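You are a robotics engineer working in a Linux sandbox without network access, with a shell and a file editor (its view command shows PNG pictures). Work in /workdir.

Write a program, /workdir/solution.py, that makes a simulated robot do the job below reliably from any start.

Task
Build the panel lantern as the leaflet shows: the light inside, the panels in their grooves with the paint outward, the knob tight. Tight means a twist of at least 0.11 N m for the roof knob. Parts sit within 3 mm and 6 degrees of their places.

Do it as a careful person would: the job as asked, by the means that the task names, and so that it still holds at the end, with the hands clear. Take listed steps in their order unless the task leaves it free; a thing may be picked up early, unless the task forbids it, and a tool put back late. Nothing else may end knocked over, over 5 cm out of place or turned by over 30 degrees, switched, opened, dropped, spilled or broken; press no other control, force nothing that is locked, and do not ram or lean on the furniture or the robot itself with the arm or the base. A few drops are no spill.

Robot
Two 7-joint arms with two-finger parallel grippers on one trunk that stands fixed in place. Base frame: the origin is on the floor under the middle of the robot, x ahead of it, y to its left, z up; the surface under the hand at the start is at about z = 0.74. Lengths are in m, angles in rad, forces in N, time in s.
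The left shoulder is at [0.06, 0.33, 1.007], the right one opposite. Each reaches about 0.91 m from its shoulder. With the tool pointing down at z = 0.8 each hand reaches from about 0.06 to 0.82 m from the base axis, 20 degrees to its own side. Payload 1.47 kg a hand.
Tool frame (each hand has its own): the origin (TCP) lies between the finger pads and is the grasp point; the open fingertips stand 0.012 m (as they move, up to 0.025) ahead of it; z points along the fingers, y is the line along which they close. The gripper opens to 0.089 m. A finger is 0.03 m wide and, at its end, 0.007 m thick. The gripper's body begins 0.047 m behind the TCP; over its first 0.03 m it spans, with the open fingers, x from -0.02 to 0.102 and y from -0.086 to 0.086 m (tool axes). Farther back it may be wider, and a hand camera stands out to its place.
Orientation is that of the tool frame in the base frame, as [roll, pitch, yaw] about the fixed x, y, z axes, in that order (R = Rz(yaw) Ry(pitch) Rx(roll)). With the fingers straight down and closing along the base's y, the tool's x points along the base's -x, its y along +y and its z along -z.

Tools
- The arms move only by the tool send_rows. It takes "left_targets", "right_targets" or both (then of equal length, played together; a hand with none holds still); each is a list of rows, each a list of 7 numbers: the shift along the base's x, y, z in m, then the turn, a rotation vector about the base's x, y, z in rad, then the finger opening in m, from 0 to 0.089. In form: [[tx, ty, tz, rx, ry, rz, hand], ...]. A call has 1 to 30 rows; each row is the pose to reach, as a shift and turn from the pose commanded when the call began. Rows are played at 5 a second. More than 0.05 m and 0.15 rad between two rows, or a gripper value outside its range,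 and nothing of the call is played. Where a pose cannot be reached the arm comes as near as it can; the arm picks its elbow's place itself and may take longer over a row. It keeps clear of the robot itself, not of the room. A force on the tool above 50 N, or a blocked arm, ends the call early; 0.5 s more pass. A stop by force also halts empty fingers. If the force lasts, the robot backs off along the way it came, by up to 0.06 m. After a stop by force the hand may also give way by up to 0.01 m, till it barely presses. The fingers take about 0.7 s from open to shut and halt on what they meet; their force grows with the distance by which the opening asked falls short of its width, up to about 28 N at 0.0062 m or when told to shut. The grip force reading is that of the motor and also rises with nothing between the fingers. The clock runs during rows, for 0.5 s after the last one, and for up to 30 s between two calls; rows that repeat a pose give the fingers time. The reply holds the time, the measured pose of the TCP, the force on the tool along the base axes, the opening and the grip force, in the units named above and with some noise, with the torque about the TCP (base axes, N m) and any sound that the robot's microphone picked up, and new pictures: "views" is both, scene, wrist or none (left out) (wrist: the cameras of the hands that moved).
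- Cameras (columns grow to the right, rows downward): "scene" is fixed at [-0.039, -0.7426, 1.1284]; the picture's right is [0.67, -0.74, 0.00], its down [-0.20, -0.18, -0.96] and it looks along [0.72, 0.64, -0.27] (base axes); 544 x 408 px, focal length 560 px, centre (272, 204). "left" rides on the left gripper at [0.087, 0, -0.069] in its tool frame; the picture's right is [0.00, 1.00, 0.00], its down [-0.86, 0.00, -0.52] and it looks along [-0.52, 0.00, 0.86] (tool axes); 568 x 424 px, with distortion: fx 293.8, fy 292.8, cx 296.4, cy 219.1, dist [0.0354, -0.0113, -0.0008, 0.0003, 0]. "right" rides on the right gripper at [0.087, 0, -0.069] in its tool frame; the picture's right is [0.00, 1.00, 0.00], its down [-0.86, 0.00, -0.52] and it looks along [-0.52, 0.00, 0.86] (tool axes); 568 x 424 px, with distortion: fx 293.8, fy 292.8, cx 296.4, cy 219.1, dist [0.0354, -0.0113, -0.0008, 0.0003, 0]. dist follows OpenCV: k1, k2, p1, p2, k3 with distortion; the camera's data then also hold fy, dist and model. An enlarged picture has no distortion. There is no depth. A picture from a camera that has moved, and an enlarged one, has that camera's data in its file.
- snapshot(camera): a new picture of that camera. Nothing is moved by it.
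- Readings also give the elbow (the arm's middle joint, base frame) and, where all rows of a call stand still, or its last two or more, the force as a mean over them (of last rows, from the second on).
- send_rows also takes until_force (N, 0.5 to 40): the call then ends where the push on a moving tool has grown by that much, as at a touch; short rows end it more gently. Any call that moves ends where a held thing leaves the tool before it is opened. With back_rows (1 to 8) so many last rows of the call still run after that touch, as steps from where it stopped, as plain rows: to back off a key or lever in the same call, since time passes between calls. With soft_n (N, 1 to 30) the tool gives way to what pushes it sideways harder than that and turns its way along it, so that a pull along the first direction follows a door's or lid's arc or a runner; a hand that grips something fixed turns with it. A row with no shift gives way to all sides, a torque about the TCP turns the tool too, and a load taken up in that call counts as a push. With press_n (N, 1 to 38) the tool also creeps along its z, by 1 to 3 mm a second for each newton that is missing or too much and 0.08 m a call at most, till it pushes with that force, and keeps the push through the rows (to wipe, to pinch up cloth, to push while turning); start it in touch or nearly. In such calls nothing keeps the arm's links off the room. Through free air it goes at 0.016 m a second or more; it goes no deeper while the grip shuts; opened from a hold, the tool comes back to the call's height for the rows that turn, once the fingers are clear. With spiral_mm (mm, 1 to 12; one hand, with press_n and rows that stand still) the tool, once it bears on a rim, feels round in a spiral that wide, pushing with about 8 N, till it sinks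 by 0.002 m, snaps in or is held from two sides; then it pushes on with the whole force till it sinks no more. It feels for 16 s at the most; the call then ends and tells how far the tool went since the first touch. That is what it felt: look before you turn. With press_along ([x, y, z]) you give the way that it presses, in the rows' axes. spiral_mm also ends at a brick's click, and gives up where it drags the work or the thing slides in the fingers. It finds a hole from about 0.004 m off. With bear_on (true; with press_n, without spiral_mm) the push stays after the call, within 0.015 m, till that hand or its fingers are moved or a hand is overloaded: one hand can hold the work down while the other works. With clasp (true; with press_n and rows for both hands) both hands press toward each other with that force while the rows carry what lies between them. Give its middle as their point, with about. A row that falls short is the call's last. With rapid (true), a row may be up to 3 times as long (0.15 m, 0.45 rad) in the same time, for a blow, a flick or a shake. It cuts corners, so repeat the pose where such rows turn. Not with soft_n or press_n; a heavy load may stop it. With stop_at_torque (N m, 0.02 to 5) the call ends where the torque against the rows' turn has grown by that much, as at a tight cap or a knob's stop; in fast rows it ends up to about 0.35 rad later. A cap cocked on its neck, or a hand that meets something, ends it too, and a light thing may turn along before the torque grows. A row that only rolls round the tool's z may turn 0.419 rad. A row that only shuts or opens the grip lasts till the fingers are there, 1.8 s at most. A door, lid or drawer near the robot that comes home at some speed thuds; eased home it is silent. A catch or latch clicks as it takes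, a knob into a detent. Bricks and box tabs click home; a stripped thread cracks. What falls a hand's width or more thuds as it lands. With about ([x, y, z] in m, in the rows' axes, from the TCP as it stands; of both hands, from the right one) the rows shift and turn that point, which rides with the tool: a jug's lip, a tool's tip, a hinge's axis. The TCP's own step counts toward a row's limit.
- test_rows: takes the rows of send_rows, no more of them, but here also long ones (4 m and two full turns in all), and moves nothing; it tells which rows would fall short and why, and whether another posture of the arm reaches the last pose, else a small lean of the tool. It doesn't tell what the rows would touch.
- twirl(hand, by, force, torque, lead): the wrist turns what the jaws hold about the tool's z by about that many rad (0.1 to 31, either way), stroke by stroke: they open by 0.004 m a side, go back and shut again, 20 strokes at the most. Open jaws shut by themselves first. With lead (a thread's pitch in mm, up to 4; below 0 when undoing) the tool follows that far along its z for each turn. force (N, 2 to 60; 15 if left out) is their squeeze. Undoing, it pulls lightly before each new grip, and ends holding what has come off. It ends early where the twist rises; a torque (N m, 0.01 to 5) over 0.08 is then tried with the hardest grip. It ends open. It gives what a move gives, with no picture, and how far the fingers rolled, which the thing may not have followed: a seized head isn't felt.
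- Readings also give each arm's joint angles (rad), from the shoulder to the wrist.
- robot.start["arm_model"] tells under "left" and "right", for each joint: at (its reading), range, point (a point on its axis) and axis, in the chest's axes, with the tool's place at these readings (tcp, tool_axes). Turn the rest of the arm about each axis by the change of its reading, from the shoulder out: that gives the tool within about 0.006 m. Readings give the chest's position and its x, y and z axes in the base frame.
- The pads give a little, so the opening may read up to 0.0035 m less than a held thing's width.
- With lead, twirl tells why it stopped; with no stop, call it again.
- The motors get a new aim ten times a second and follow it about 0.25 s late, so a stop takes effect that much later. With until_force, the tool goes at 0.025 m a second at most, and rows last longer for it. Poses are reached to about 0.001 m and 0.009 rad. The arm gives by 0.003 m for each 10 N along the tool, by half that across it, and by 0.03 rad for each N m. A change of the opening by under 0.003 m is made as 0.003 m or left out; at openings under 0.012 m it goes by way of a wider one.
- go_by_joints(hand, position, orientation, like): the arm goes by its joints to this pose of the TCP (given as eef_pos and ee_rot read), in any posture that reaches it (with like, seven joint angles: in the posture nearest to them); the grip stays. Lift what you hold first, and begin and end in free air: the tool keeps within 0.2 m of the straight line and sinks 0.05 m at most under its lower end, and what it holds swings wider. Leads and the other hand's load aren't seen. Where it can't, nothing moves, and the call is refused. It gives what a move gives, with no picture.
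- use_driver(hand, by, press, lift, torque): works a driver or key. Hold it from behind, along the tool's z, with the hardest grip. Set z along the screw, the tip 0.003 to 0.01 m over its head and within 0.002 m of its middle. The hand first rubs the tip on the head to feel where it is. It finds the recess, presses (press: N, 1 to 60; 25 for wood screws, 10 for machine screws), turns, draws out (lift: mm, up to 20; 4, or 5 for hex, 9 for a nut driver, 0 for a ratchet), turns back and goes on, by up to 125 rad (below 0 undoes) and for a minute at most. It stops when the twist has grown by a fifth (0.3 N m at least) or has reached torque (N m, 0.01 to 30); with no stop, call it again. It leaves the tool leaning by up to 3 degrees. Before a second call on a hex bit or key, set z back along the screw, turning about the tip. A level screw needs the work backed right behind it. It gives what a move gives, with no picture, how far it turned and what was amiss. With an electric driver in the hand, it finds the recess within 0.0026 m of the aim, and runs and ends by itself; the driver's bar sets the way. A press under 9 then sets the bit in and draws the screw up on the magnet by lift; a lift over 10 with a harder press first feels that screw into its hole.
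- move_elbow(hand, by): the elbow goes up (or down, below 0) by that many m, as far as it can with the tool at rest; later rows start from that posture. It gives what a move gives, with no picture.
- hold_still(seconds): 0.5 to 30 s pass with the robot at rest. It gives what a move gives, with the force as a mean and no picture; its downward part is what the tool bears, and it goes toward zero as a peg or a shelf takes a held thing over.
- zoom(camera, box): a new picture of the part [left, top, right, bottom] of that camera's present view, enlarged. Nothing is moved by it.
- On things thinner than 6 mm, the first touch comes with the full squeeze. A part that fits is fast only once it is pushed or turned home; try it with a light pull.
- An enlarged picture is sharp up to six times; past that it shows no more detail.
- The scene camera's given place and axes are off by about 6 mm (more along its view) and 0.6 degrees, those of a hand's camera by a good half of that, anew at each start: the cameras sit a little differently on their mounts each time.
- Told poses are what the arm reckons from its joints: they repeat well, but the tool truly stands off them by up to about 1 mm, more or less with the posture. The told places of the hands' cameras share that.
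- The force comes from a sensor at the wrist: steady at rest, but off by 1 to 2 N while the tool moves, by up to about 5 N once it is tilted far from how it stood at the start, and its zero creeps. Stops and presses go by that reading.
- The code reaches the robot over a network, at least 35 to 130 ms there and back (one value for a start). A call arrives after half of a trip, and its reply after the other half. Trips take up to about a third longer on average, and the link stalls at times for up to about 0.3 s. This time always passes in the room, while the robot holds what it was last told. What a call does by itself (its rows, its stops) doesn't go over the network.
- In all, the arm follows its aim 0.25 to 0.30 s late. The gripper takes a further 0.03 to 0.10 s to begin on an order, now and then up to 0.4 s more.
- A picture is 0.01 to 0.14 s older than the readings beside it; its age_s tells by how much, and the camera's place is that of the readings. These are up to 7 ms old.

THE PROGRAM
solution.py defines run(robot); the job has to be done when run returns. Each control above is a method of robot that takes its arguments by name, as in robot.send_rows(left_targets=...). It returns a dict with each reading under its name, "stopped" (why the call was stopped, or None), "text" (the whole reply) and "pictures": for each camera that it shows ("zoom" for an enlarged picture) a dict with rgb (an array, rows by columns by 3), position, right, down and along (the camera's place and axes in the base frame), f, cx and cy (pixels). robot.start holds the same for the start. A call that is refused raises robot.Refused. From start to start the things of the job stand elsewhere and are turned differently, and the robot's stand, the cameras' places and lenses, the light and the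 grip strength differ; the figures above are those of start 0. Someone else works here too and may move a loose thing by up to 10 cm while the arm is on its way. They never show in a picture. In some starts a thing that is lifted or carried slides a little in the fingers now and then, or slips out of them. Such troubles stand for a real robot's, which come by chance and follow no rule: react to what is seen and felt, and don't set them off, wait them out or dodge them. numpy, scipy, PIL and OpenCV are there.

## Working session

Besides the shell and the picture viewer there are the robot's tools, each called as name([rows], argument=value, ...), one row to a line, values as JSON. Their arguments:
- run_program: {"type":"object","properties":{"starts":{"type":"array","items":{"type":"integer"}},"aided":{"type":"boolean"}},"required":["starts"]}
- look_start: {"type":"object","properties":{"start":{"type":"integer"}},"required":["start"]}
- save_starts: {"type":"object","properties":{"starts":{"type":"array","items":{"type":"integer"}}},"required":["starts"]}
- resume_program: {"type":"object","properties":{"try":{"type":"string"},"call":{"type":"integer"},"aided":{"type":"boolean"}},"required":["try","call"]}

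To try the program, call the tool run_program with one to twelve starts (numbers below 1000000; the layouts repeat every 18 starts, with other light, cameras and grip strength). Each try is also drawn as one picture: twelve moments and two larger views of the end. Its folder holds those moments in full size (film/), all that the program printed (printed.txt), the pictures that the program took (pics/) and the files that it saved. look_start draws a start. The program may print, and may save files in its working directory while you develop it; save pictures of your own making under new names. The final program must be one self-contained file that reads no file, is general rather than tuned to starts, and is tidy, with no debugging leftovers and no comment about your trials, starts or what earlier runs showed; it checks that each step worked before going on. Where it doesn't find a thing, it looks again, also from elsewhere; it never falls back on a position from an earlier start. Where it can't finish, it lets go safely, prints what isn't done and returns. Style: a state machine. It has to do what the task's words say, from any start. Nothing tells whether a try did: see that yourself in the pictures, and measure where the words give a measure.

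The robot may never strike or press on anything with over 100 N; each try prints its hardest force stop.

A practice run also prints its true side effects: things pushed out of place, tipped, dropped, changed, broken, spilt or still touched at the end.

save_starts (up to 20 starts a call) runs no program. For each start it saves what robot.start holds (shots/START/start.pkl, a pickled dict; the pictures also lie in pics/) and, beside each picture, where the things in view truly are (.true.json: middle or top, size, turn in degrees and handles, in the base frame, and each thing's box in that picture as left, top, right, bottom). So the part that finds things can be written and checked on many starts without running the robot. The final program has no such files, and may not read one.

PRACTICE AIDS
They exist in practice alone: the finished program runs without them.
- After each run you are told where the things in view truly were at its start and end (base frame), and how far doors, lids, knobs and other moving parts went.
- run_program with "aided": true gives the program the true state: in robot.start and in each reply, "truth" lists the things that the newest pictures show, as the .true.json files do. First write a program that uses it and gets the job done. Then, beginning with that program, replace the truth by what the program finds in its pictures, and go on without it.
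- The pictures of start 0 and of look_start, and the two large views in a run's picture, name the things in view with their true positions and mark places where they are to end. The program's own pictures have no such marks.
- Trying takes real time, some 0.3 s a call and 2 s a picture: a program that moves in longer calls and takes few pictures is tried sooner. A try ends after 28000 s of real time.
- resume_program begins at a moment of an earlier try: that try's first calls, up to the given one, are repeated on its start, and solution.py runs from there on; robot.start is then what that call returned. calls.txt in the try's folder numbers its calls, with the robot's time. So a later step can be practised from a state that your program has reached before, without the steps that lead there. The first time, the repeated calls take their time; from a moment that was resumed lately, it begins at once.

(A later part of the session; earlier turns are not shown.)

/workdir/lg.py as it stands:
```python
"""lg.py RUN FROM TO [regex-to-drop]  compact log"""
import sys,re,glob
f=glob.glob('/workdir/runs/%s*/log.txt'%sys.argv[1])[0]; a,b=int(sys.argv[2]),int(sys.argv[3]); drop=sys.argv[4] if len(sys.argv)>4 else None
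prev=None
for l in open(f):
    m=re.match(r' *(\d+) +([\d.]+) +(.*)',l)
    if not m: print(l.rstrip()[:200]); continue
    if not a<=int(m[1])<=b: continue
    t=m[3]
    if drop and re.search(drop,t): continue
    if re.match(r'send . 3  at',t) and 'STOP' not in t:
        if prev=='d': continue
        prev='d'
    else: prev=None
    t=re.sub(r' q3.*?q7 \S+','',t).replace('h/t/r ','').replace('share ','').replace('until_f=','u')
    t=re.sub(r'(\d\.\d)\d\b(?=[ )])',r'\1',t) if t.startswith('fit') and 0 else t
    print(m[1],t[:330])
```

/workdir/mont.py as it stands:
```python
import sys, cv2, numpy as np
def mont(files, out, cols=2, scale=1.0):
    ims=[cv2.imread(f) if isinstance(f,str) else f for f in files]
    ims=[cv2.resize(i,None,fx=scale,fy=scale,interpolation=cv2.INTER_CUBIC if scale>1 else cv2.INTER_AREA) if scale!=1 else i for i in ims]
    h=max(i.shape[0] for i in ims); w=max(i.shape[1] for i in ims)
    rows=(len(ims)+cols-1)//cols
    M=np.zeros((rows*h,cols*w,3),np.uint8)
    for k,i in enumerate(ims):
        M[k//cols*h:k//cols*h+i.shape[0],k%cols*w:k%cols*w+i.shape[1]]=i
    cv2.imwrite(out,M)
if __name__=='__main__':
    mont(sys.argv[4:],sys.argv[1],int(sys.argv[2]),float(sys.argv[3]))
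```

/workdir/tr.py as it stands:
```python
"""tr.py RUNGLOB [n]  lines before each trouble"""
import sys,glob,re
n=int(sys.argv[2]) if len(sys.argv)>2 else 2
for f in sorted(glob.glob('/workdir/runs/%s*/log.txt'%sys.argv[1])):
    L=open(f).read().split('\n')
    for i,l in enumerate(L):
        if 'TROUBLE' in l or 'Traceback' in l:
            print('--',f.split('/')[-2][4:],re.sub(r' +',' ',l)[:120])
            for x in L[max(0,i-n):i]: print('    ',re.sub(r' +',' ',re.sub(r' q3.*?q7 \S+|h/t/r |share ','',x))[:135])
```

```bash
cd /workdir; sed -i "s#runs/%s\*/log.txt'%sys.argv\[1\])\[0\]#runs/%s*/log.txt'%sys.argv[1]); f=sorted(f,key=len)[0]#" lg.py; python3 lg.py 027_start1 471 582 "fit (leaf|roof|knob|post block|post |light)|send . [34]  at" | grep -v "fit panel \[[0-9]*, [0-9]*, [0-9]*, " | cut -c1-165 | awk 'NR<=125'
```

```text
471 send l 2 u4 at 583.0 -111.3 852.1 21.6 1.3 -0.4 F [-1.  -0.6  1.2] Tz 0.02 gap 4.0 STOP row 2 (left hand): the force on the tool changed by as much
471 RESULT panel try 0 RELEASE off x 0.07..0.08 y -0.24..-0.06 left -1.7
471 RELEASE panel 3 left panel try 0
472 send l 1  at 583.3 -111.0 852.0 21.6 1.3 -0.4 F [-0.2 -0.3  0.8] Tz 0.01 gap 18.0 
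473 CHECK panel 4 left panel try 0
474 send l 12  at 539.3 -47.9 917.7 -38.4 29.8 -0.1 F [ 0.3 -0.1  0.4] Tz -0.02 gap 18.0 
475 fit base [475] 0.74 n 631 d (0.85 0.64 1.41 | 0.00 0.00 0.23) at 567.8 -70.4 741.4  T -0.8 -1.6 -1.4 y-1 t0
475 fit panel [475] 0.95 n 74 d (0.70 -0.43 -0.04 | -0.35 0.24 0.33) at 584.6 -110.4 763.4  T -1.7 -1.9 -1.4 y-1 t0
475 CHOOSE panel 4 
475 NUDGE panel 4 
476 send l 6  at 590.3 73.5 907.6 -25.7 -0.0 -0.2 F [-0.1 -0.2  0.7] Tz 0.0 gap 0.0 
477 send l 24 u6 at 589.9 73.4 805.5 -25.7 -0.0 -0.2 F [ 0.  -0.1  0.6] Tz 0.0 gap 0.0 
478 send l 14 u3 at 590.8 73.4 790.7 -25.7 -0.0 -0.1 F [-0.1 -0.1  1.3] Tz 0.0 gap 0.0 STOP row 10 (left hand): the force on the tool changed by as muc
479 send l 30 press_n=4 press_a=[0, 0, -1] at 590.3 162.1 788.5 -25.7 -0.0 -0.2 F [-0.2 -0.1  0.5] Tz 0.01 gap 0.0 
479 left joints allow a turn about the tool's z of: [3.491, -3.84]
480 send l 14 press_n=4 press_a=[0, 0, -1] at 589.6 203.5 770.6 -25.7 -0.0 -0.2 F [0.2 0.  0.5] Tz -0.01 gap 0.0 
480 left joints allow a turn about the tool's z of: [3.491, -4.014]
481 send l 2  at 589.9 203.4 790.1 -25.7 -0.0 -0.1 F [-0.2  0.   0.4] Tz 0.01 gap 0.0 
481 SURVEY panel 4 
482 send l 12  at 510.7 130.5 1110.1 -0.0 29.9 -0.1 F [ 0.7 -0.2  0.1] Tz 0.02 gap 0.0 
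484 send r 8  at 509.8 -248.9 1110.1 0.2 30.0 0.1 F [ 0.  -0.5 -0.4] Tz 0.04 gap 18.0 
485 fit base [483] 0.88 n 685 d (2.41 -0.79 1.29 | 0.00 0.00 -0.04) at 570.4 -70.2 741.3  T -3.4 -1.8 -1.3 y-1 t0
485 fit base [485] 0.80 n 692 d (-1.44 -2.14 0.86 | 0.00 0.00 -0.84) at 567.3 -72.9 740.9  T -0.3 0.9 -0.9 y0 t0
485 fit panel block [483] 0.18 n 107 d (-1.88 -1.21 0.11 | 0.00 0.00 0.95) at 607.7 76.7 740.1  T 5.3 28.3 -0.1 y-3 t0
485 fit panel block [485] 0.30 n 117 d (-3.62 2.64 0.24 | 0.00 0.00 -1.68) at 611.2 79.0 740.2  T 1.8 26.0 -0.2 y-0 t0
485 fit panel block [483] 0.90 n 136 d (-1.88 -1.55 0.06 | 0.00 0.00 1.95) at 614.3 106.7 740.1  T -1.3 -1.7 -0.1 y-1 t0
485 fit panel block [483] 0.90 n 136 d (-1.88 -1.55 0.06 | 0.00 0.00 1.95) at 614.3 106.7 740.1  T -1.3 -1.7 -0.1 y-1 t0
485 fit panel block [485] 0.91 n 141 d (0.97 -2.38 -0.09 | 0.00 0.00 1.18) at 613.7 103.8 739.9  T -0.7 1.2 0.1 y-0 t0
485 fit panel block [485] 0.91 n 141 d (0.97 -2.38 -0.09 | 0.00 0.00 1.18) at 613.7 103.8 739.9  T -0.7 1.2 0.1 y-0 t0
485 HUNT panel 4 
486 send r 8  at 379.7 -419.7 1079.7 0.2 30.1 0.2 F [-0.2 -0.4 -0.6] Tz 0.02 gap 18.0 
487 send l 7  at 547.0 213.2 930.4 -13.6 24.8 0.4 F [ 0.2 -0.4  0.6] Tz 0.03 gap 88.8 
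496 fit panel block [488, 490, 492] 0.80 n 382 d (-2.70 1.27 -0.29 | 0.00 0.00 0.68) at 614.7 106.6 739.7  T -1.7 -1.6 0.3 y-1 t0
497 send l 12  at 617.3 243.5 926.5 56.4 -4.9 0.3 F [ 0.3 -0.1  0.8] Tz 0.0 gap 88.8 
506 HUNT panel 4 
506 ARRANGE panel 4 
506 CHOOSE panel 4 
506 PICK panel 4 left panel try 0
507 send l 8  at 590.5 104.4 896.5 6.8 -0.2 0.6 F [ 0.4 -0.1  0.8] Tz -0.01 gap 86.0 
508 send l 18 u6 at 590.3 104.5 819.6 6.9 -0.2 0.6 F [ 0.2 -0.3  0.9] Tz 0.01 gap 86.0 
509 fit panel [509] 0.86 n 128 d (-0.30 0.72 1.79 | -0.20 0.02 0.09) at 636.8 111.4 764.0  T -0.2 -0.9 -0.1 y-1 t90
509 fit panel [509] 0.85 n 128 d (-0.30 0.82 1.76 | -1.57 0.03 0.10) at 636.8 111.4 764.0  T -0.2 -0.9 -0.2 y-1 t90
509 fit panel [509] 0.86 n 128 d (-0.29 0.62 1.82 | 1.16 0.02 0.08) at 636.8 111.4 763.9  T -0.2 -0.9 -0.1 y-1 t90
509 fit panel [509] 0.53 n 127 d (-0.37 0.83 -0.40 | -1.02 0.62 -0.22) at 639.0 111.7 764.1  T -2.4 -0.8 1.3 y-2 t90
509 fit panel [509] 0.80 n 127 d (-0.28 -0.04 2.04 | 1.25 -0.05 0.39) at 636.6 111.3 763.3  T 0.1 -0.9 -0.5 y-1 t90
509 fit panel [509] 0.80 n 66 d (-0.79 0.07 0.56 | -0.78 -0.59 -1.00) at 638.0 112.0 763.3  T -1.3 -2.1 3.3 y-1 t90
509 fit panel [509] 0.76 n 98 d (-0.07 -0.22 0.88 | 1.09 -0.30 -0.65) at 637.8 111.3 763.1  T -1.1 -1.1 -1.5 y-1 t90
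510 send l 8 u6 at 589.3 104.8 780.2 6.9 -0.2 0.6 F [ 0.2 -0.2  0.5] Tz 0.0 gap 86.0 
511 send l 5 u3 at 589.5 105.0 776.1 6.9 -0.2 0.5 F [-0.7  0.3  2.7] Tz -0.03 gap 86.0 
512 send l 2  at 589.0 105.0 780.2 6.9 -0.2 0.6 F [ 0.  -0.3  0.5] Tz -0.01 gap 86.0 
513 send l 1  at 589.1 104.7 780.5 6.9 -0.2 0.5 F [-0.2 -0.2  0.6] Tz -0.01 gap 74.4 
514 ALIGN panel 4 left panel try 0
515 send l 24  at 543.7 223.6 907.5 -132.7 -0.1 0.2 F [ 0.2 -0.4  0.6] Tz -0.01 gap 74.4 
516 fit panel [516] 0.88 n 139 d (0.38 0.92 0.87 | 0.36 0.33 0.20) at 510.8 188.5 891.8  T -0.5 -2.0 0.4 y-1 t90
517 send l 30 u4 at 544.0 222.1 766.8 -133.2 -0.6 0.4 F [ 0.2 -0.4  0.6] Tz -0.01 gap 74.4 
518 fit panel [518] 0.87 n 138 d (-0.42 0.34 -0.19 | 0.10 0.10 0.06) at 511.1 186.9 751.0  T -1.0 -2.2 -0.1 y-0 t90
518 fit panel [518] 0.87 n 138 d (1.56 0.33 -0.19 | 0.10 0.11 0.08) at 511.2 186.9 751.0  T -1.0 -2.2 -0.1 y-0 t90
518 fit panel [518] 0.87 n 138 d (-2.41 0.35 -0.19 | 0.11 0.10 0.05) at 511.1 186.9 751.0  T -1.0 -2.2 -0.1 y-0 t90
518 fit panel [518] 0.87 n 138 d (-0.44 2.30 -0.16 | 0.09 0.10 0.06) at 511.2 186.9 750.9  T -1.0 -2.2 -0.1 y-0 t90
518 fit panel [518] 0.87 n 138 d (-0.44 4.28 -0.14 | 0.07 0.10 0.06) at 511.2 186.9 750.9  T -1.0 -2.2 -0.1 y-0 t90
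518 fit panel [518] 0.63 n 146 d (1.40 2.46 1.63 | 1.16 0.21 0.13) at 511.0 189.5 747.1  T -0.9 -4.8 4.6 y-0 t90
518 fit panel [518] 0.44 n 147 d (-0.25 2.27 0.72 | 1.90 0.12 0.19) at 511.6 187.7 744.9  T -1.5 -3.0 7.3 y-0 t90
518 fit panel [518] 0.87 n 138 d (-0.43 3.39 -0.05 | 4.09 0.10 0.07) at 511.2 186.9 750.9  T -1.0 -2.2 -0.1 y-0 t90
518 fit panel [518] 0.87 n 138 d (-0.42 -2.72 -0.12 | -3.88 0.10 0.06) at 511.1 186.9 751.0  T -1.0 -2.2 -0.1 y-0 t90
518 fit panel [518] 0.72 n 139 d (-0.45 1.90 1.69 | 4.52 0.08 0.18) at 512.6 188.4 746.6  T -2.4 -3.6 1.5 y-0 t90
518 fit panel [518] 0.44 n 140 d (-0.31 -4.35 1.41 | -3.78 0.06 -0.21) at 512.0 188.0 752.3  T -1.8 -3.2 1.8 y-0 t90
518 fit panel [518] 0.45 n 136 d (-0.87 -1.92 2.46 | -0.29 0.10 0.05) at 514.5 189.8 738.7  T -3.4 -4.1 1.2 y-0 t90
518 fit panel [518] 0.36 n 139 d (0.13 1.17 -0.01 | 1.18 -0.15 -0.64) at 511.9 188.6 762.4  T -0.9 -2.6 -0.1 y-0 t90
518 fit panel [518] 0.27 n 83 d (2.06 0.49 0.38 | 1.24 0.21 0.03) at 511.8 191.2 734.8  T 0.4 -4.5 0.4 y-0 t90
518 fit panel [518] 0.31 n 139 d (-0.44 -1.38 0.78 | -2.40 0.54 0.31) at 513.5 189.5 765.6  T -1.5 -3.2 0.0 y-1 t90
520 fit panel [520] 0.86 n 138 d (-0.01 0.14 -0.02 | 0.01 0.01 0.01) at 510.8 187.0 748.4  T -0.7 -2.3 -0.5 y-0 t90
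520 fit panel [520] 0.86 n 138 d (1.98 0.14 -0.02 | 0.01 0.01 0.02) at 510.8 187.0 748.4  T -0.7 -2.3 -0.5 y-0 t90
520 fit panel [520] 0.86 n 138 d (-2.00 0.14 -0.02 | 0.01 0.00 -0.01) at 510.8 187.0 748.4  T -0.7 -2.3 -0.5 y-0 t90
520 fit panel [520] 0.86 n 138 d (-0.01 2.11 0.00 | -0.00 0.00 0.00) at 510.8 187.0 748.4  T -0.7 -2.3 -0.5 y-0 t90
520 fit panel [520] 0.58 n 146 d (1.27 1.13 1.40 | 1.12 0.28 0.50) at 510.9 188.9 745.4  T -0.6 -4.3 3.3 y-0 t90
520 fit panel [520] 0.59 n 146 d (1.30 3.04 1.45 | 1.09 0.26 0.48) at 510.9 189.0 745.3  T -0.6 -4.4 3.4 y-0 t90
520 fit panel [520] 0.39 n 157 d (-0.50 1.55 1.16 | 2.47 -0.01 0.01) at 512.0 187.5 741.8  T -1.9 -2.8 7.9 y-0 t90
520 fit panel [520] 0.86 n 138 d (-0.01 3.19 0.10 | 4.00 0.01 0.01) at 510.8 187.0 748.4  T -0.7 -2.3 -0.5 y-0 t90
520 fit panel [520] 0.86 n 138 d (-0.01 -2.91 0.07 | -3.98 0.01 0.01) at 510.8 187.0 748.4  T -0.7 -2.3 -0.5 y-0 t90
520 fit panel [520] 0.61 n 142 d (0.69 3.27 1.36 | 3.38 0.38 0.77) at 511.2 188.5 745.6  T -0.8 -3.9 -1.3 y-1 t90
520 fit panel [520] 0.48 n 140 d (-0.24 -4.11 1.37 | -2.39 0.15 0.33) at 511.8 187.7 750.1  T -1.5 -3.0 2.0 y-0 t90
520 fit panel [520] 0.48 n 138 d (-0.04 1.39 1.82 | 3.03 -0.02 0.25) at 512.8 189.0 739.4  T -2.1 -3.7 0.1 y-0 t90
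520 fit panel [520] 0.35 n 138 d (0.59 0.23 1.83 | 0.69 -0.08 -0.43) at 512.5 189.7 758.7  T -1.5 -3.9 0.3 y-0 t90
520 fit panel [520] 0.35 n 104 d (0.08 -1.25 -3.37 | -1.60 0.37 -0.14) at 511.2 187.5 729.4  T 1.7 -0.3 0.9 y-1 t90
520 fit panel [520] 0.36 n 144 d (0.20 -1.44 -0.97 | 0.63 -0.40 -0.20) at 511.8 188.4 763.8  T 0.3 -1.0 1.0 y0 t90
520 INSERT panel 4 left panel try 0
521 send l 11 u3 at 544.0 222.9 758.2 -133.2 -0.6 0.4 F [ 0.3 -0.3  0.6] Tz 0.0 gap 74.4 STOP row 5 (left hand): the force on the tool changed by as much
521 RESULT panel try 0 RELEASE off x -1.13..-1.12 y 6.34..6.49 left 0.6
521 RELEASE panel 4 left panel try 0
522 send l 1  at 544.1 222.9 758.2 -133.2 -0.6 0.4 F [ 0.3 -0.3  0.7] Tz 0.0 gap 88.8 
523 HUNT panel 4 
524 send l 22  at 496.6 229.7 930.9 -13.3 25.1 -0.2 F [ 0.4 -0.5  0.3] Tz 0.02 gap 88.8 
533 fit panel block [525, 527, 529] 0.84 n 219 d (-0.73 0.48 0.38 | 0.00 0.00 0.05) at 615.0 107.4 740.4  T -2.0 -2.4 -0.4 y-1 t0
534 send l 12  at 567.2 260.9 926.4 56.7 -5.0 -0.1 F [ 0.4 -0.4  0.6] Tz -0.01 gap 88.8 
544 send l 20  at 547.0 170.1 926.5 -83.3 -4.9 -0.1 F [ 0.4 -0.2  0.9] Tz 0.0 gap 88.8 
553 HUNT panel 4 
553 ARRANGE panel 4 
553 CHOOSE panel 4 
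553 PICK panel 4 left panel try 0
554 send l 19  at 560.9 242.2 897.1 47.0 0.1 -0.5 F [ 0.6 -0.6  0.7] Tz -0.01 gap 85.6 
555 send l 20 u6 at 560.8 242.8 797.6 46.9 0.1 -0.4 F [ 0.6 -0.3  0.7] Tz 0.0 gap 85.6 
556 fit panel [556] 0.90 n 155 d (0.21 -0.03 -0.89 | -0.06 -0.02 0.70) at 510.6 186.3 741.4  T -0.5 -0.6 0.5 y180 t90
557 send l 9 u6 at 561.0 240.6 757.8 46.9 0.0 0.2 F [ 0.4 -0.3  0.9] Tz -0.01 gap 85.6 
558 send l 5 u3 at 561.5 240.4 753.7 46.9 0.0 0.1 F [ 0.8 -0.3  1.7] Tz -0.02 gap 85.6 
559 send l 2  at 560.8 241.6 757.8 46.9 0.0 0.2 F [ 0.4 -0.4  0.8] Tz -0.02 gap 85.6 
560 send l 1  at 561.1 241.5 758.0 46.9 0.0 0.2 F [ 0.4 -0.2  0.8] Tz -0.02 gap 74.8 
561 ALIGN panel 4 left panel try 0
562 send l 5  at 560.7 241.3 907.9 46.9 0.0 0.2 F [ 0.2 -0.3  0.4] Tz -0.01 gap 74.8 
563 send l 6  at 551.7 242.1 1086.1 46.9 0.3 0.5 F [ 0.2 -0.3  0.2] Tz -0.01 gap 74.8 
564 go_b l 0  at 552.7 243.2 1086.8 -9.9 10.0 0.2 F [ 0.5 -0.3  0.6] Tz 0.0 gap 74.8 
565 send l 12  at 552.1 243.4 1086.9 -10.3 90.0 0.0 F [ 1.6  0.3 -0.2] Tz -0.1 gap 74.8 
566 send l 7  at 531.5 95.6 958.7 7.5 90.0 0.0 F [ 1.3  0.1 -0.2] Tz -0.01 gap 74.8 
567 fit panel [567] 0.86 n 137 d (0.37 -0.61 -0.90 | -0.02 -0.18 0.14) at 547.3 97.3 882.8  T -0.3 -0.5 1.2 y179 t0
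567 fit panel [567] 0.86 n 137 d (2.38 -0.62 -0.91 | -0.02 -0.23 0.09) at 547.3 97.3 882.8  T -0.3 -0.5 1.2 y179 t0
567 fit panel [567] 0.86 n 137 d (-1.64 -0.61 -0.90 | -0.02 -0.14 0.18) at 547.3 97.3 882.8  T -0.4 -0.4 1.2 y179 t0
567 fit panel [567] 0.86 n 137 d (0.37 -0.60 1.06 | -0.04 -0.18 0.14) at 547.4 97.3 882.8  T -0.4 -0.5 1.2 y179 t0
567 fit panel [567] 0.86 n 137 d (0.37 -0.58 3.01 | -0.06 -0.18 0.14) at 547.4 97.3 882.7  T -0.4 -0.5 1.3 y179 t0
567 fit panel [567] 0.69 n 139 d (-0.81 2.01 -0.16 | 0.56 -0.11 0.09) at 549.8 98.8 877.5  T -2.4 -1.9 6.5 y179 t0
567 fit panel [567] 0.56 n 140 d (0.32 -1.23 2.71 | -0.96 -0.21 -0.06) at 546.7 97.3 878.4  T -0.4 -0.5 5.6 y180 t0
567 fit panel [567] 0.68 n 138 d (-1.07 0.00 -0.51 | 1.55 0.34 0.78) at 542.9 98.2 883.4  T 2.2 -1.2 0.7 y179 t0
567 fit panel [567] 0.86 n 137 d (0.37 -5.56 -0.67 | -4.01 -0.17 0.15) at 547.3 97.3 882.8  T -0.3 -0.5 1.2 y179 t0
567 fit panel [567] 0.75 n 138 d (0.34 8.67 -1.42 | 6.76 -0.10 0.29) at 546.6 97.3 881.8  T -0.6 -0.4 2.2 y179 t0
567 fit panel [567] 0.54 n 136 d (-0.58 -4.11 0.67 | -3.07 -0.29 -0.10) at 553.4 99.1 884.5  T -2.6 -1.8 -0.3 y180 t0
567 fit panel [567] 0.52 n 106 d (-0.76 3.20 -1.01 | 2.55 -0.04 0.54) at 533.9 96.7 884.0  T 4.5 -0.8 0.9 y179 t0
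567 fit panel [567] 0.46 n 138 d (1.04 0.70 -0.07 | -1.58 -0.77 -0.18) at 565.5 99.0 885.9  T -9.1 -1.4 -0.8 y180 t0
```

```bash
cd /workdir; python3 lg.py 027_start1 567 664 "fit (leaf|roof|knob|post block|post |light|panel \[)|send . [34]  at" | cut -c1-165 | awk 'NR<=75'; python3 mont.py /tmp/m.png 3 0.45 runs/027_start1/ov_{567,570,573,625,628,509}.jpg 2>&1 | tail -1; ls runs/027_start1/ov_5[67]* runs/027_start1/ov_62*
```

```text
567 fit panel block [567] 0.00 n 2 d (0.00 0.00 0.00 | 0.00 0.00 0.00) at 615.0 107.4 740.0  T -2.0 -2.4 0.0 y-1 t0
567 TROUBLE the panel block is not where it was
567 RECOVER panel 4 left panel try 0
568 send l 1  at 531.5 95.6 959.5 7.5 90.0 -0.0 F [1.5 0.5 0.1] Tz -0.07 gap 74.8 
568 ALIGN panel 4 left panel try 0
569 send l 2  at 531.9 95.9 959.2 7.5 90.0 -0.0 F [ 1.6  0.3 -0.3] Tz -0.04 gap 74.8 
570 fit panel block [570] 0.00 n 2 d (0.00 0.00 0.00 | 0.00 0.00 0.00) at 615.0 107.4 740.0  T -2.0 -2.4 0.0 y-1 t0
570 TROUBLE the panel block is not where it was
570 RECOVER panel 4 left panel try 0
571 send l 1  at 531.9 95.8 959.2 7.5 90.0 0.0 F [ 1.5  0.2 -0.1] Tz -0.01 gap 74.8 
571 ALIGN panel 4 left panel try 0
572 send l 20  at 507.8 108.1 1087.1 -26.5 9.9 -0.1 F [ 0.2 -0.7  0.3] Tz 0.0 gap 74.8 
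573 go_b l 0  at 507.7 108.0 1087.1 -26.5 10.0 -0.1 F [ 0.4 -0.7  0.6] Tz 0.0 gap 74.8 
575 send l 8  at 571.5 213.8 907.6 -12.7 0.2 0.2 F [ 0.3 -0.4  0.6] Tz -0.01 gap 74.8 
577 send l 30 u4 at 570.6 213.3 766.7 -12.8 0.0 0.3 F [ 0.2 -0.2  0.7] Tz -0.01 gap 74.8 
578 INSERT panel 4 left panel try 0
579 send l 12 u3 at 571.4 213.8 758.0 -12.8 0.0 0.3 F [ 0.5 -0.5  1.4] Tz -0.01 gap 74.8 STOP row 7 (left hand): the force on the tool changed by as much
579 RESULT panel try 0 RELEASE off x 0.36..0.36 y -8.72..-8.59 left 0.1
579 RELEASE panel 4 left panel try 0
580 send l 1  at 571.3 213.8 757.9 -12.8 0.0 0.3 F [ 0.3 -0.5  1.1] Tz -0.01 gap 88.8 
581 HUNT panel 4 
582 send l 9  at 496.2 229.7 930.3 -13.0 25.1 -0.2 F [ 0.7 -0.8  0.3] Tz 0.03 gap 88.8 
591 fit panel block [583, 585, 587] 0.83 n 217 d (-0.06 -0.20 0.67 | 0.00 0.00 0.01) at 614.8 107.5 740.7  T -1.8 -2.5 -0.7 y-1 t0
592 send l 12  at 567.7 262.8 927.0 57.4 -5.1 0.1 F [ 0.4 -0.3  0.8] Tz 0.0 gap 88.8 
602 send l 20  at 548.9 171.9 926.5 -82.6 -5.2 -0.3 F [ 0.2 -0.2  0.7] Tz 0.0 gap 88.8 
611 HUNT panel 4 
611 ARRANGE panel 4 
611 CHOOSE panel 4 
611 PICK panel 4 left panel try 0
612 send l 11  at 566.9 214.4 897.1 -12.4 -0.4 0.2 F [ 0.6 -0.4  0.4] Tz -0.02 gap 86.0 
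613 send l 20 u6 at 567.5 215.0 796.9 -12.4 -0.4 0.2 F [ 0.6 -0.2  0.5] Tz -0.01 gap 86.0 
615 send l 8 u6 at 565.9 214.7 757.1 -12.4 -0.1 0.4 F [ 0.6 -0.4  0.6] Tz -0.01 gap 86.0 
616 send l 5 u3 at 566.3 214.8 753.8 -12.4 0.0 0.4 F [ 0.2 -0.2  1.3] Tz -0.03 gap 86.0 STOP row 5 (left hand): the force on the tool changed by as much
617 send l 2  at 566.1 214.6 757.2 -12.4 0.0 0.4 F [ 0.7 -0.4  0.5] Tz -0.02 gap 86.0 
618 send l 1  at 566.4 214.8 758.0 -12.5 0.0 0.4 F [ 0.7 -0.2  0.6] Tz -0.01 gap 74.8 
619 ALIGN panel 4 left panel try 0
620 send l 5  at 565.5 214.9 907.8 -12.5 0.0 0.3 F [ 0.6 -0.2 -0.2] Tz 0.0 gap 74.8 
621 send l 6  at 547.2 219.0 1086.7 -12.5 -0.1 0.3 F [ 0.6 -0.5 -0.2] Tz -0.01 gap 74.8 
622 go_b l 0  at 547.1 219.2 1087.2 -12.7 10.2 -0.0 F [ 0.6 -0.2 -0.1] Tz 0.01 gap 74.8 
623 send l 12  at 547.8 218.9 1086.3 -12.8 89.9 0.2 F [ 1.9  0.6 -0.4] Tz -0.17 gap 74.8 
624 send l 7  at 532.6 96.1 952.8 7.8 89.9 0.2 F [ 1.7  0.6 -0.8] Tz -0.05 gap 74.8 
625 fit panel block [625] 1.00 n 10 d (1.36 -0.57 -0.10 | 0.00 0.00 0.07) at 614.4 106.0 739.9  T -1.4 -1.0 0.1 y-1 t0
625 TROUBLE the panel block is not where it was
625 RECOVER panel 4 left panel try 0
626 send l 1  at 532.8 96.6 953.4 7.9 90.0 0.1 F [ 1.6  0.5 -0.6] Tz -0.04 gap 74.8 
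626 ALIGN panel 4 left panel try 0
627 send l 2  at 532.9 96.5 953.7 7.9 89.5 0.1 F [ 1.6  0.7 -0.7] Tz -0.09 gap 74.8 
628 fit panel block [628] 1.00 n 12 d (1.51 -0.48 -0.16 | 0.00 0.00 0.03) at 614.5 105.9 739.8  T -1.5 -0.9 0.2 y-1 t0
629 send l 24 u4 at 532.0 94.6 894.2 7.8 89.6 0.1 F [ 1.5  0.7 -0.5] Tz -0.08 gap 45.2 STOP row 13 (left hand): the held thing left the tool; the comma
629 TROUBLE the left hand lost what it held
629 RECOVER panel 4 left panel try 0
629 SURVEY panel 4 
630 send l 12  at 509.7 129.8 1110.9 0.2 30.1 -0.2 F [ 0.7 -0.4  0.2] Tz 0.03 gap 0.0 
632 send r 8  at 510.3 -249.2 1109.4 0.3 30.0 0.1 F [-0.1 -1.1 -0.5] Tz 0.07 gap 18.0 
633 fit base [631] 0.88 n 685 d (2.28 0.08 0.63 | 0.00 0.00 0.01) at 569.9 -69.4 740.6  T -2.9 -2.6 -0.6 y-1 t0
633 fit base [633] 0.81 n 691 d (-1.36 -2.27 0.96 | 0.00 0.00 -0.81) at 567.4 -73.0 741.0  T -0.4 1.0 -1.0 y0 t0
633 fit panel block [631] 0.82 n 136 d (-1.88 -0.61 -0.10 | 0.00 0.00 0.04) at 613.7 107.7 739.9  T -0.7 -2.7 0.1 y-1 t0
633 fit panel block [633] 0.86 n 141 d (2.01 -0.90 0.02 | 0.00 0.00 -0.74) at 613.9 103.8 740.0  T -0.9 1.2 -0.0 y-0 t0
633 HUNT panel 4 
634 send r 8  at 379.9 -419.8 1080.2 0.2 30.1 0.2 F [-0.1 -0.8 -0.4] Tz 0.05 gap 18.0 
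636 go_b l 0  at 389.4 183.9 1086.7 -24.2 10.0 0.1 F [ 0.7 -0.5  0.4] Tz 0.01 gap 0.0 
637 send l 2  at 388.5 183.7 1086.5 -23.7 10.0 0.1 F [ 0.7 -0.3  0.6] Tz 0.0 gap 0.0 
638 send l 7  at 507.3 115.9 930.8 -25.4 24.9 -0.1 F [ 0.7 -0.5  0.2] Tz 0.02 gap 88.8 
647 fit base [639, 641, 643] 0.80 n 560 d (2.18 -0.55 0.22 | 0.00 0.00 0.03) at 570.1 -70.1 740.2  T -3.1 -1.9 -0.2 y-1 t0
647 fit panel block [639, 641, 643] 0.80 n 358 d (-1.63 -0.73 0.28 | 0.00 0.00 0.03) at 613.6 107.4 740.3  T -0.6 -2.4 -0.3 y-1 t0
648 send l 12  at 625.6 140.9 926.3 47.3 -5.1 0.1 F [ 0.4 -0.4  0.7] Tz -0.01 gap 88.8 
657 HUNT panel 4 
657 ARRANGE panel 4 
657 DRAG panel 4 
658 send l 12  at 378.7 420.0 1079.8 0.2 30.1 0.1 F [ 0.6 -0.2  0.3] Tz 0.02 gap 88.8 
659 send r 14  at 570.2 -69.2 907.7 27.4 -0.0 0.0 F [-0.1 -0.9 -0.2] Tz 0.0 gap 0.0 
660 send r 18 u6 at 570.0 -69.3 820.6 27.3 -0.1 0.0 F [ 0.  -1.  -0.2] Tz 0.01 gap 0.0 
661 fit base [661] 0.75 n 296 d (-3.79 0.06 0.79 | 0.00 0.00 -0.73) at 566.5 -71.4 740.8  T 0.5 -0.6 -0.8 y-0 t0
662 send r 2  at 570.7 -68.7 816.2 27.3 0.8 0.2 F [-10.2  -4.6  36.3] Tz 0.01 gap 0.0 
662 TROUBLE the right hand did not arrive: out of reach

runs/027_start1/ov_567.jpg
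runs/027_start1/ov_570.jpg
runs/027_start1/ov_576.jpg
runs/027_start1/ov_578.jpg
runs/027_start1/ov_625.jpg
runs/027_start1/ov_628.jpg
```

```bash
cd /workdir; cat dev/drop.py; for s in 0 9; do echo == $s; grep "TROUBLE\|HUNT\|NUDGE\|RESULT\|PICK\|DRAG" runs/027_start$s/log.txt | sed 's/  */ /g; s/off x.*left/left/' | cut -c1-70 | grep -v "try 0 RELEASE" | tr '\n' ';'; echo; done; python3 tr.py '027_start[67]' 3 | cut -c1-150
```

```text
_DICE=[None]
def _force_drop(self):
    """opens the fingers somewhere on the way"""
    m=self.move; arm=self.take_turn(m.arm); dice=_DICE[0]
    hover=shifted(m.target@inverse(m.part.local),(m.entry+4*MM)*UP)
    route=self.planner.route(arm,hover,self.body(arm)); path=arm.path(route[0],0.035)+arm.path(route[0][-1:],0.035)[:0]
    k=0 if dice.random()<0.15 else dice.integers(len(path)); path=(path+[path[-1]]*2)[:k+2]
    rows=[[*map(float,(p-arm.aim)[:3,3]),*map(float,turn_between(arm.aim,p)),0.0 if i<k else min(.089,m.grasp.width+0.008)] for i,p in enumerate(path)]
    self.link.call('send_rows',**{arm.side+'_targets':rows[:30]}); arm.aim=arm.pose; arm.opening=0.0; arm.set_fingers(0)
    log('FORCED DROP',m.part.shape.name,k,'of',len(route[0]))
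    raise Trouble('forced drop')
_al=Job.align
def _align(self):
    m=self.move
    if _DICE[0] is None: _DICE[0]=np.random.default_rng(int(self.arms[1].mount[0,3]*1e7)%100000+globals().get('SEED',0))
    if not getattr(m,'rolled',0):
        m.rolled=1
        if _WANT(self,m): _force_drop(self)
    return _al(self)
Job.align=_align
== 0
 28 51.9 HUNT the light ; 31 63.7 PICK the light right knob try 0; 47 94.0 HUNT the light ; 47 94.0 DRAG the light ; 59 124.0 PICK the light left light try 0; 82 165.0 PICK post 1 right post try 0;129 226.9 PICK post 2 right post try 0;161 271.6 TROUBLE the grooves of a post are not seen;165 277.3 HUNT post 3 ;169 283.3 PICK post 3 right post try 0;187 316.4 RESULT post try 1 GAUGE left 12.8;208 340.2 RESULT post try 1 RELEASE left 2.1;216 348.9 PICK post 4 right post try 0;227 369.9 RESULT post try 1 GAUGE left 12.9;234 378.9 RESULT post try 2 GAUGE left 12.3;255 404.0 RESULT post try 2 RELEASE left 0.1;264 417.6 PICK panel 1 right panel try 0;272 434.8 TROUBLE the right hand did not arrive: stopped in row 5 (rig;276 441.5 HUNT panel 1 ;297 472.5 HUNT panel 1 ;299 491.6 PICK panel 1 right panel try 0;323 538.3 PICK panel 2 left panel try 0;363 595.0 PICK panel 3 left panel try 0;370 608.0 TROUBLE the left hand did not arrive: stopped in row 8 (left;374 613.1 HUNT panel 3 ;401 662.7 HUNT panel 3 ;401 662.7 PICK panel 3 left panel try 0;418 715.0 HUNT panel 3 ;438 754.0 HUNT panel 3 ;438 754.0 PICK panel 3 left panel try 0;461 818.9 HUNT panel 3 ;468 830.0 TROUBLE the panel is not where it was;472 835.2 HUNT panel 3 ;493 865.3 HUNT panel 3 ;495 883.6 PICK panel 3 left panel try 0;525 931.7 PICK panel 4 left panel try 0;565 998.3 PICK the roof right roof try 0;585 1028.8 PICK the knob left knob try 0;598 1055.1 RESULT knob try 0 SCREW left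 7.3;
== 9
 28 48.4 HUNT the light ; 28 48.4 DRAG the light ; 34 69.2 TROUBLE the fingers did not find the recess; 38 76.0 HUNT the light ; 41 82.2 PICK the light left light try 0; 65 122.9 PICK post 1 right post try 0; 95 170.0 PICK post 2 right post try 0;119 209.1 PICK post 3 right post try 0;144 244.7 PICK post 4 right post try 0;167 284.1 PICK panel 1 right panel try 0;219 363.0 PICK panel 2 left panel try 0;239 396.3 PICK panel 3 left panel try 0;289 465.4 PICK panel 4 left panel try 0;343 547.2 PICK the roof right roof try 0;361 577.0 PICK the knob right knob try 0;368 593.3 TROUBLE the right hand did not arrive: stopped in row 17 (ri;372 598.7 HUNT the knob ;403 653.4 HUNT the knob ;403 653.4 PICK the knob right knob try 0;410 694.5 TROUBLE the right hand did not arrive: stopped in row 28 (ri;414 700.4 HUNT the knob ;445 768.5 HUNT the knob ;445 768.5 PICK the knob right knob try 0;461 832.8 HUNT the knob ;495 889.0 HUNT the knob ;495 889.0 PICK the knob right knob try 0;507 927.1 HUNT the knob ;513 938.5 PICK the knob right knob try 0;525 959.4 RESULT knob try 0 SCREW left 7.9;
-- start6 388 569.2 TROUBLE the left hand did not arrive: out of reach
     387 565.9 send l 4 at 612.1 176.0 854.3 -71.3 0.2 -0.0 F [0.2 0.1 0.3] Tz 0.01 gap 3.8 
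     387 565.9 ALIGN panel 3 left panel try 0
     388 569.2 send l 14 at 586.8 -28.8 967.4 -17.4 0.2 -0.1 F [ 0.6 -0.2 0.5] Tz 0.0 gap 3.8 
-- start6 390 570.8 TROUBLE the left hand did not arrive: out of reach
     389 570.0 send l 1 at 586.5 -28.8 968.4 -17.5 0.2 -0.1 F [ 0.6 -0.1 0.4] Tz 0.0 gap 3.8 
     389 570.0 ALIGN panel 3 left panel try 0
     390 570.8 send l 3 at 586.6 -28.8 968.3 -17.0 0.2 -0.1 F [0.5 0.1 0.5] Tz -0.01 gap 3.8 
-- start6 478 721.6 TROUBLE the knob is not where it was
     476 716.0 send r 6 at 709.2 -86.8 931.8 30.0 -0.0 0.2 F [-0.5 0.7 -0.3] Tz 0.0 gap 52.8 
     477 721.6 send r 25 until_f=6 at 720.7 -82.6 813.9 30.0 -0.0 0.2 F [-0.5 0.4 -0.2] Tz 0.0 gap 52.8 
     478 721.6 fit knob [478] 0.00 n 62 d (0.00 0.00 0.00 | 0.00 0.00 0.00) at 721.0 -82.2 740.0 T -25.0 -59.8 -0.5 y0 t0
-- start7  33 66.7 TROUBLE the light is not where it was
      31 62.1 send l 6 at 506.6 60.8 903.8 -29.9 0.2 -0.1 F [ 0.3 -0.2 0.3] Tz 0.01 gap 56.0 
      32 66.7 send l 20 until_f=6 at 506.8 61.0 803.9 -29.9 -0.3 -0.2 F [ 0.2 -0.3 0.7] Tz 0.0 gap 56.0 
      33 66.7 fit light [33] 0.16 n 61 d (1.89 1.50 0.00 | 0.00 0.00 0.00) at 509.0 62.2 740.0 T -56.0 18.8 -0.5 y0 t0
-- start7 271 438.8 TROUBLE the left hand did not arrive: out of reach
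     270 434.1 send l 4 at 628.6 173.8 854.6 -117.0 -0.0 -0.2 F [ 0.3 -0.2 0.4] Tz -0.01 gap 4.0 
     270 434.1 ALIGN panel 3 left panel try 0
     271 438.8 send l 25 at 635.1 16.9 967.5 -9.9 0.0 -0.3 F [0.7 0.4 0.5] Tz 0.0 gap 4.0 
-- start7 273 440.4 TROUBLE the left hand did not arrive: out of reach
     272 439.6 send l 1 at 635.2 17.1 967.4 -9.8 -0.0 -0.3 F [0.3 0. 0.5] Tz -0.01 gap 4.0 
     272 439.6 ALIGN panel 3 left panel try 0
     273 440.4 send l 6 at 634.7 15.9 967.0 -8.8 -0.0 -0.3 F [0.3 0.1 0.3] Tz 0.0 gap 4.0 
```

```bash
cd /workdir; sed 's/  */ /g' runs/027_start6/log.txt | awk '$1>=380 && $1<=396' | grep -v "fit " | cut -c1-190; sed 's/  */ /g' runs/027_start7/log.txt | awk '$1>=269 && $1<=273' | grep -v "fit " | cut -c1-190; grep -n "" runs/027_start6/calls.txt | sed -n 388,389p | cut -c1-400
```

```text
381 555.7 PAINT bare 0.03 n 336 eye -0.097
381 555.7 PAINT T 0.4 -1.5 -0.5 y-1 t0
381 555.7 PICK panel 3 left panel try 0
382 558.5 send l 9 at 613.0 176.6 907.0 h/t/r -71.3 0.2 -0.0 F [ 0.2 -0.3 0.7] Tz 0.0 gap 22.0 q3 -2.1 q5 -0.6 q6 1.2/1.1 q7 -0.6/-1.0 
383 560.7 send l 8 until_f=6 at 612.9 176.5 872.9 h/t/r -71.3 0.2 -0.0 F [0.1 0.2 0.6] Tz 0.0 gap 22.0 q3 -2.1 q5 -0.6 q6 1.1/1.0 q7 -0.6/-1.0 
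385 563.3 send l 9 until_f=6 at 612.5 176.0 832.6 h/t/r -71.3 0.2 -0.0 F [0.3 0.1 0.4] Tz 0.01 gap 22.0 q3 -2.2 q5 -0.7 q6 1.0/0.9 q7 -0.5/-1.0 
386 564.5 send l 1 at 612.6 176.1 832.2 h/t/r -71.3 0.2 -0.0 F [0.6 0.5 0.4] Tz -0.01 gap 3.8 q3 -2.2 q5 -0.7 q6 1.0/0.9 q7 -0.5/-1.0 
387 565.9 send l 4 at 612.1 176.0 854.3 h/t/r -71.3 0.2 -0.0 F [0.2 0.1 0.3] Tz 0.01 gap 3.8 q3 -2.1 q5 -0.7 q6 1.1/0.9 q7 -0.5/-1.0 
387 565.9 ALIGN panel 3 left panel try 0
388 569.2 send l 14 at 586.8 -28.8 967.4 h/t/r -17.4 0.2 -0.1 F [ 0.6 -0.2 0.5] Tz 0.0 gap 3.8 q3 -1.6 q5 -1.2 q6 1.7/1.3 q7 0.8/0.3 
388 569.2 TROUBLE the left hand did not arrive: out of reach
388 569.2 RECOVER panel 3 left panel try 0
389 570.0 send l 1 at 586.5 -28.8 968.4 h/t/r -17.5 0.2 -0.1 F [ 0.6 -0.1 0.4] Tz 0.0 gap 3.8 q3 -1.6 q5 -1.2 q6 1.7/1.3 q7 0.8/0.3 
389 570.0 ALIGN panel 3 left panel try 0
390 570.8 send l 3 at 586.6 -28.8 968.3 h/t/r -17.0 0.2 -0.1 F [0.5 0.1 0.5] Tz -0.01 gap 3.8 q3 -1.6 q5 -1.2 q6 1.7/1.3 q7 0.8/0.3 
390 570.8 TROUBLE the left hand did not arrive: out of reach
390 570.8 RECOVER panel 3 left panel try 0
391 571.5 send l 1 at 586.6 -28.8 968.4 h/t/r -17.0 0.2 -0.1 F [0.4 0. 0.5] Tz 0.01 gap 3.8 q3 -1.6 q5 -1.2 q6 1.7/1.3 q7 0.8/0.3 
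391 571.5 ALIGN panel 3 left panel try 0
392 574.0 send l 9 at 527.1 147.8 967.8 h/t/r -71.3 0.2 -0.2 F [0.2 0.1 0.2] Tz 0.0 gap 3.8 q3 -1.3 q5 -1.1 q6 1.7/1.1 q7 -0.1/-0.9 
394 579.8 send l 25 until_f=4 at 528.4 146.2 852.3 h/t/r -71.3 0.7 -0.2 F [0.3 0.1 0.2] Tz 0.01 gap 3.8 q3 -1.5 q5 -1.3 q6 1.6/0.8 q7 -0.1/-0.9 
395 579.8 INSERT panel 3 left panel try 0
396 582.4 send l 9 until_f=3 at 528.3 146.5 843.5 h/t/r -71.3 0.7 -0.2 F [0.2 0. 0.6] Tz 0.0 gap 3.8 q3 -1.5 q5 -1.3 q6 1.6/0.8 q7 -0.1/-0.9 
269 432.7 send l 1 at 628.0 173.7 832.4 h/t/r -117.0 -0.0 -0.2 F [ 0.2 -0.5 0.7] Tz 0.0 gap 4.0 q3 -2.2 q5 -0.7 q6 1.1/0.9 q7 -1.4/-1.8 
270 434.1 send l 4 at 628.6 173.8 854.6 h/t/r -117.0 -0.0 -0.2 F [ 0.3 -0.2 0.4] Tz -0.01 gap 4.0 q3 -2.2 q5 -0.7 q6 1.1/1.0 q7 -1.4/-1.8 
270 434.1 ALIGN panel 3 left panel try 0
271 438.8 send l 25 at 635.1 16.9 967.5 h/t/r -9.9 0.0 -0.3 F [0.7 0.4 0.5] Tz 0.0 gap 4.0 q3 -1.6 q5 -1.2 q6 1.8/1.4 q7 0.8/0.3 
271 438.8 TROUBLE the left hand did not arrive: out of reach
271 438.8 RECOVER panel 3 left panel try 0
272 439.6 send l 1 at 635.2 17.1 967.4 h/t/r -9.8 -0.0 -0.3 F [0.3 0. 0.5] Tz -0.01 gap 4.0 q3 -1.6 q5 -1.2 q6 1.8/1.4 q7 0.8/0.3 
272 439.6 ALIGN panel 3 left panel try 0
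273 440.4 send l 6 at 634.7 15.9 967.0 h/t/r -8.8 -0.0 -0.3 F [0.3 0.1 0.3] Tz 0.0 gap 4.0 q3 -1.6 q5 -1.2 q6 1.8/1.4 q7 0.8/0.3 
273 440.4 TROUBLE the left hand did not arrive: out of reach
273 440.4 RECOVER panel 3 left panel try 0
388:388 569.2 s send_rows
389:389 570.0 s send_rows
```

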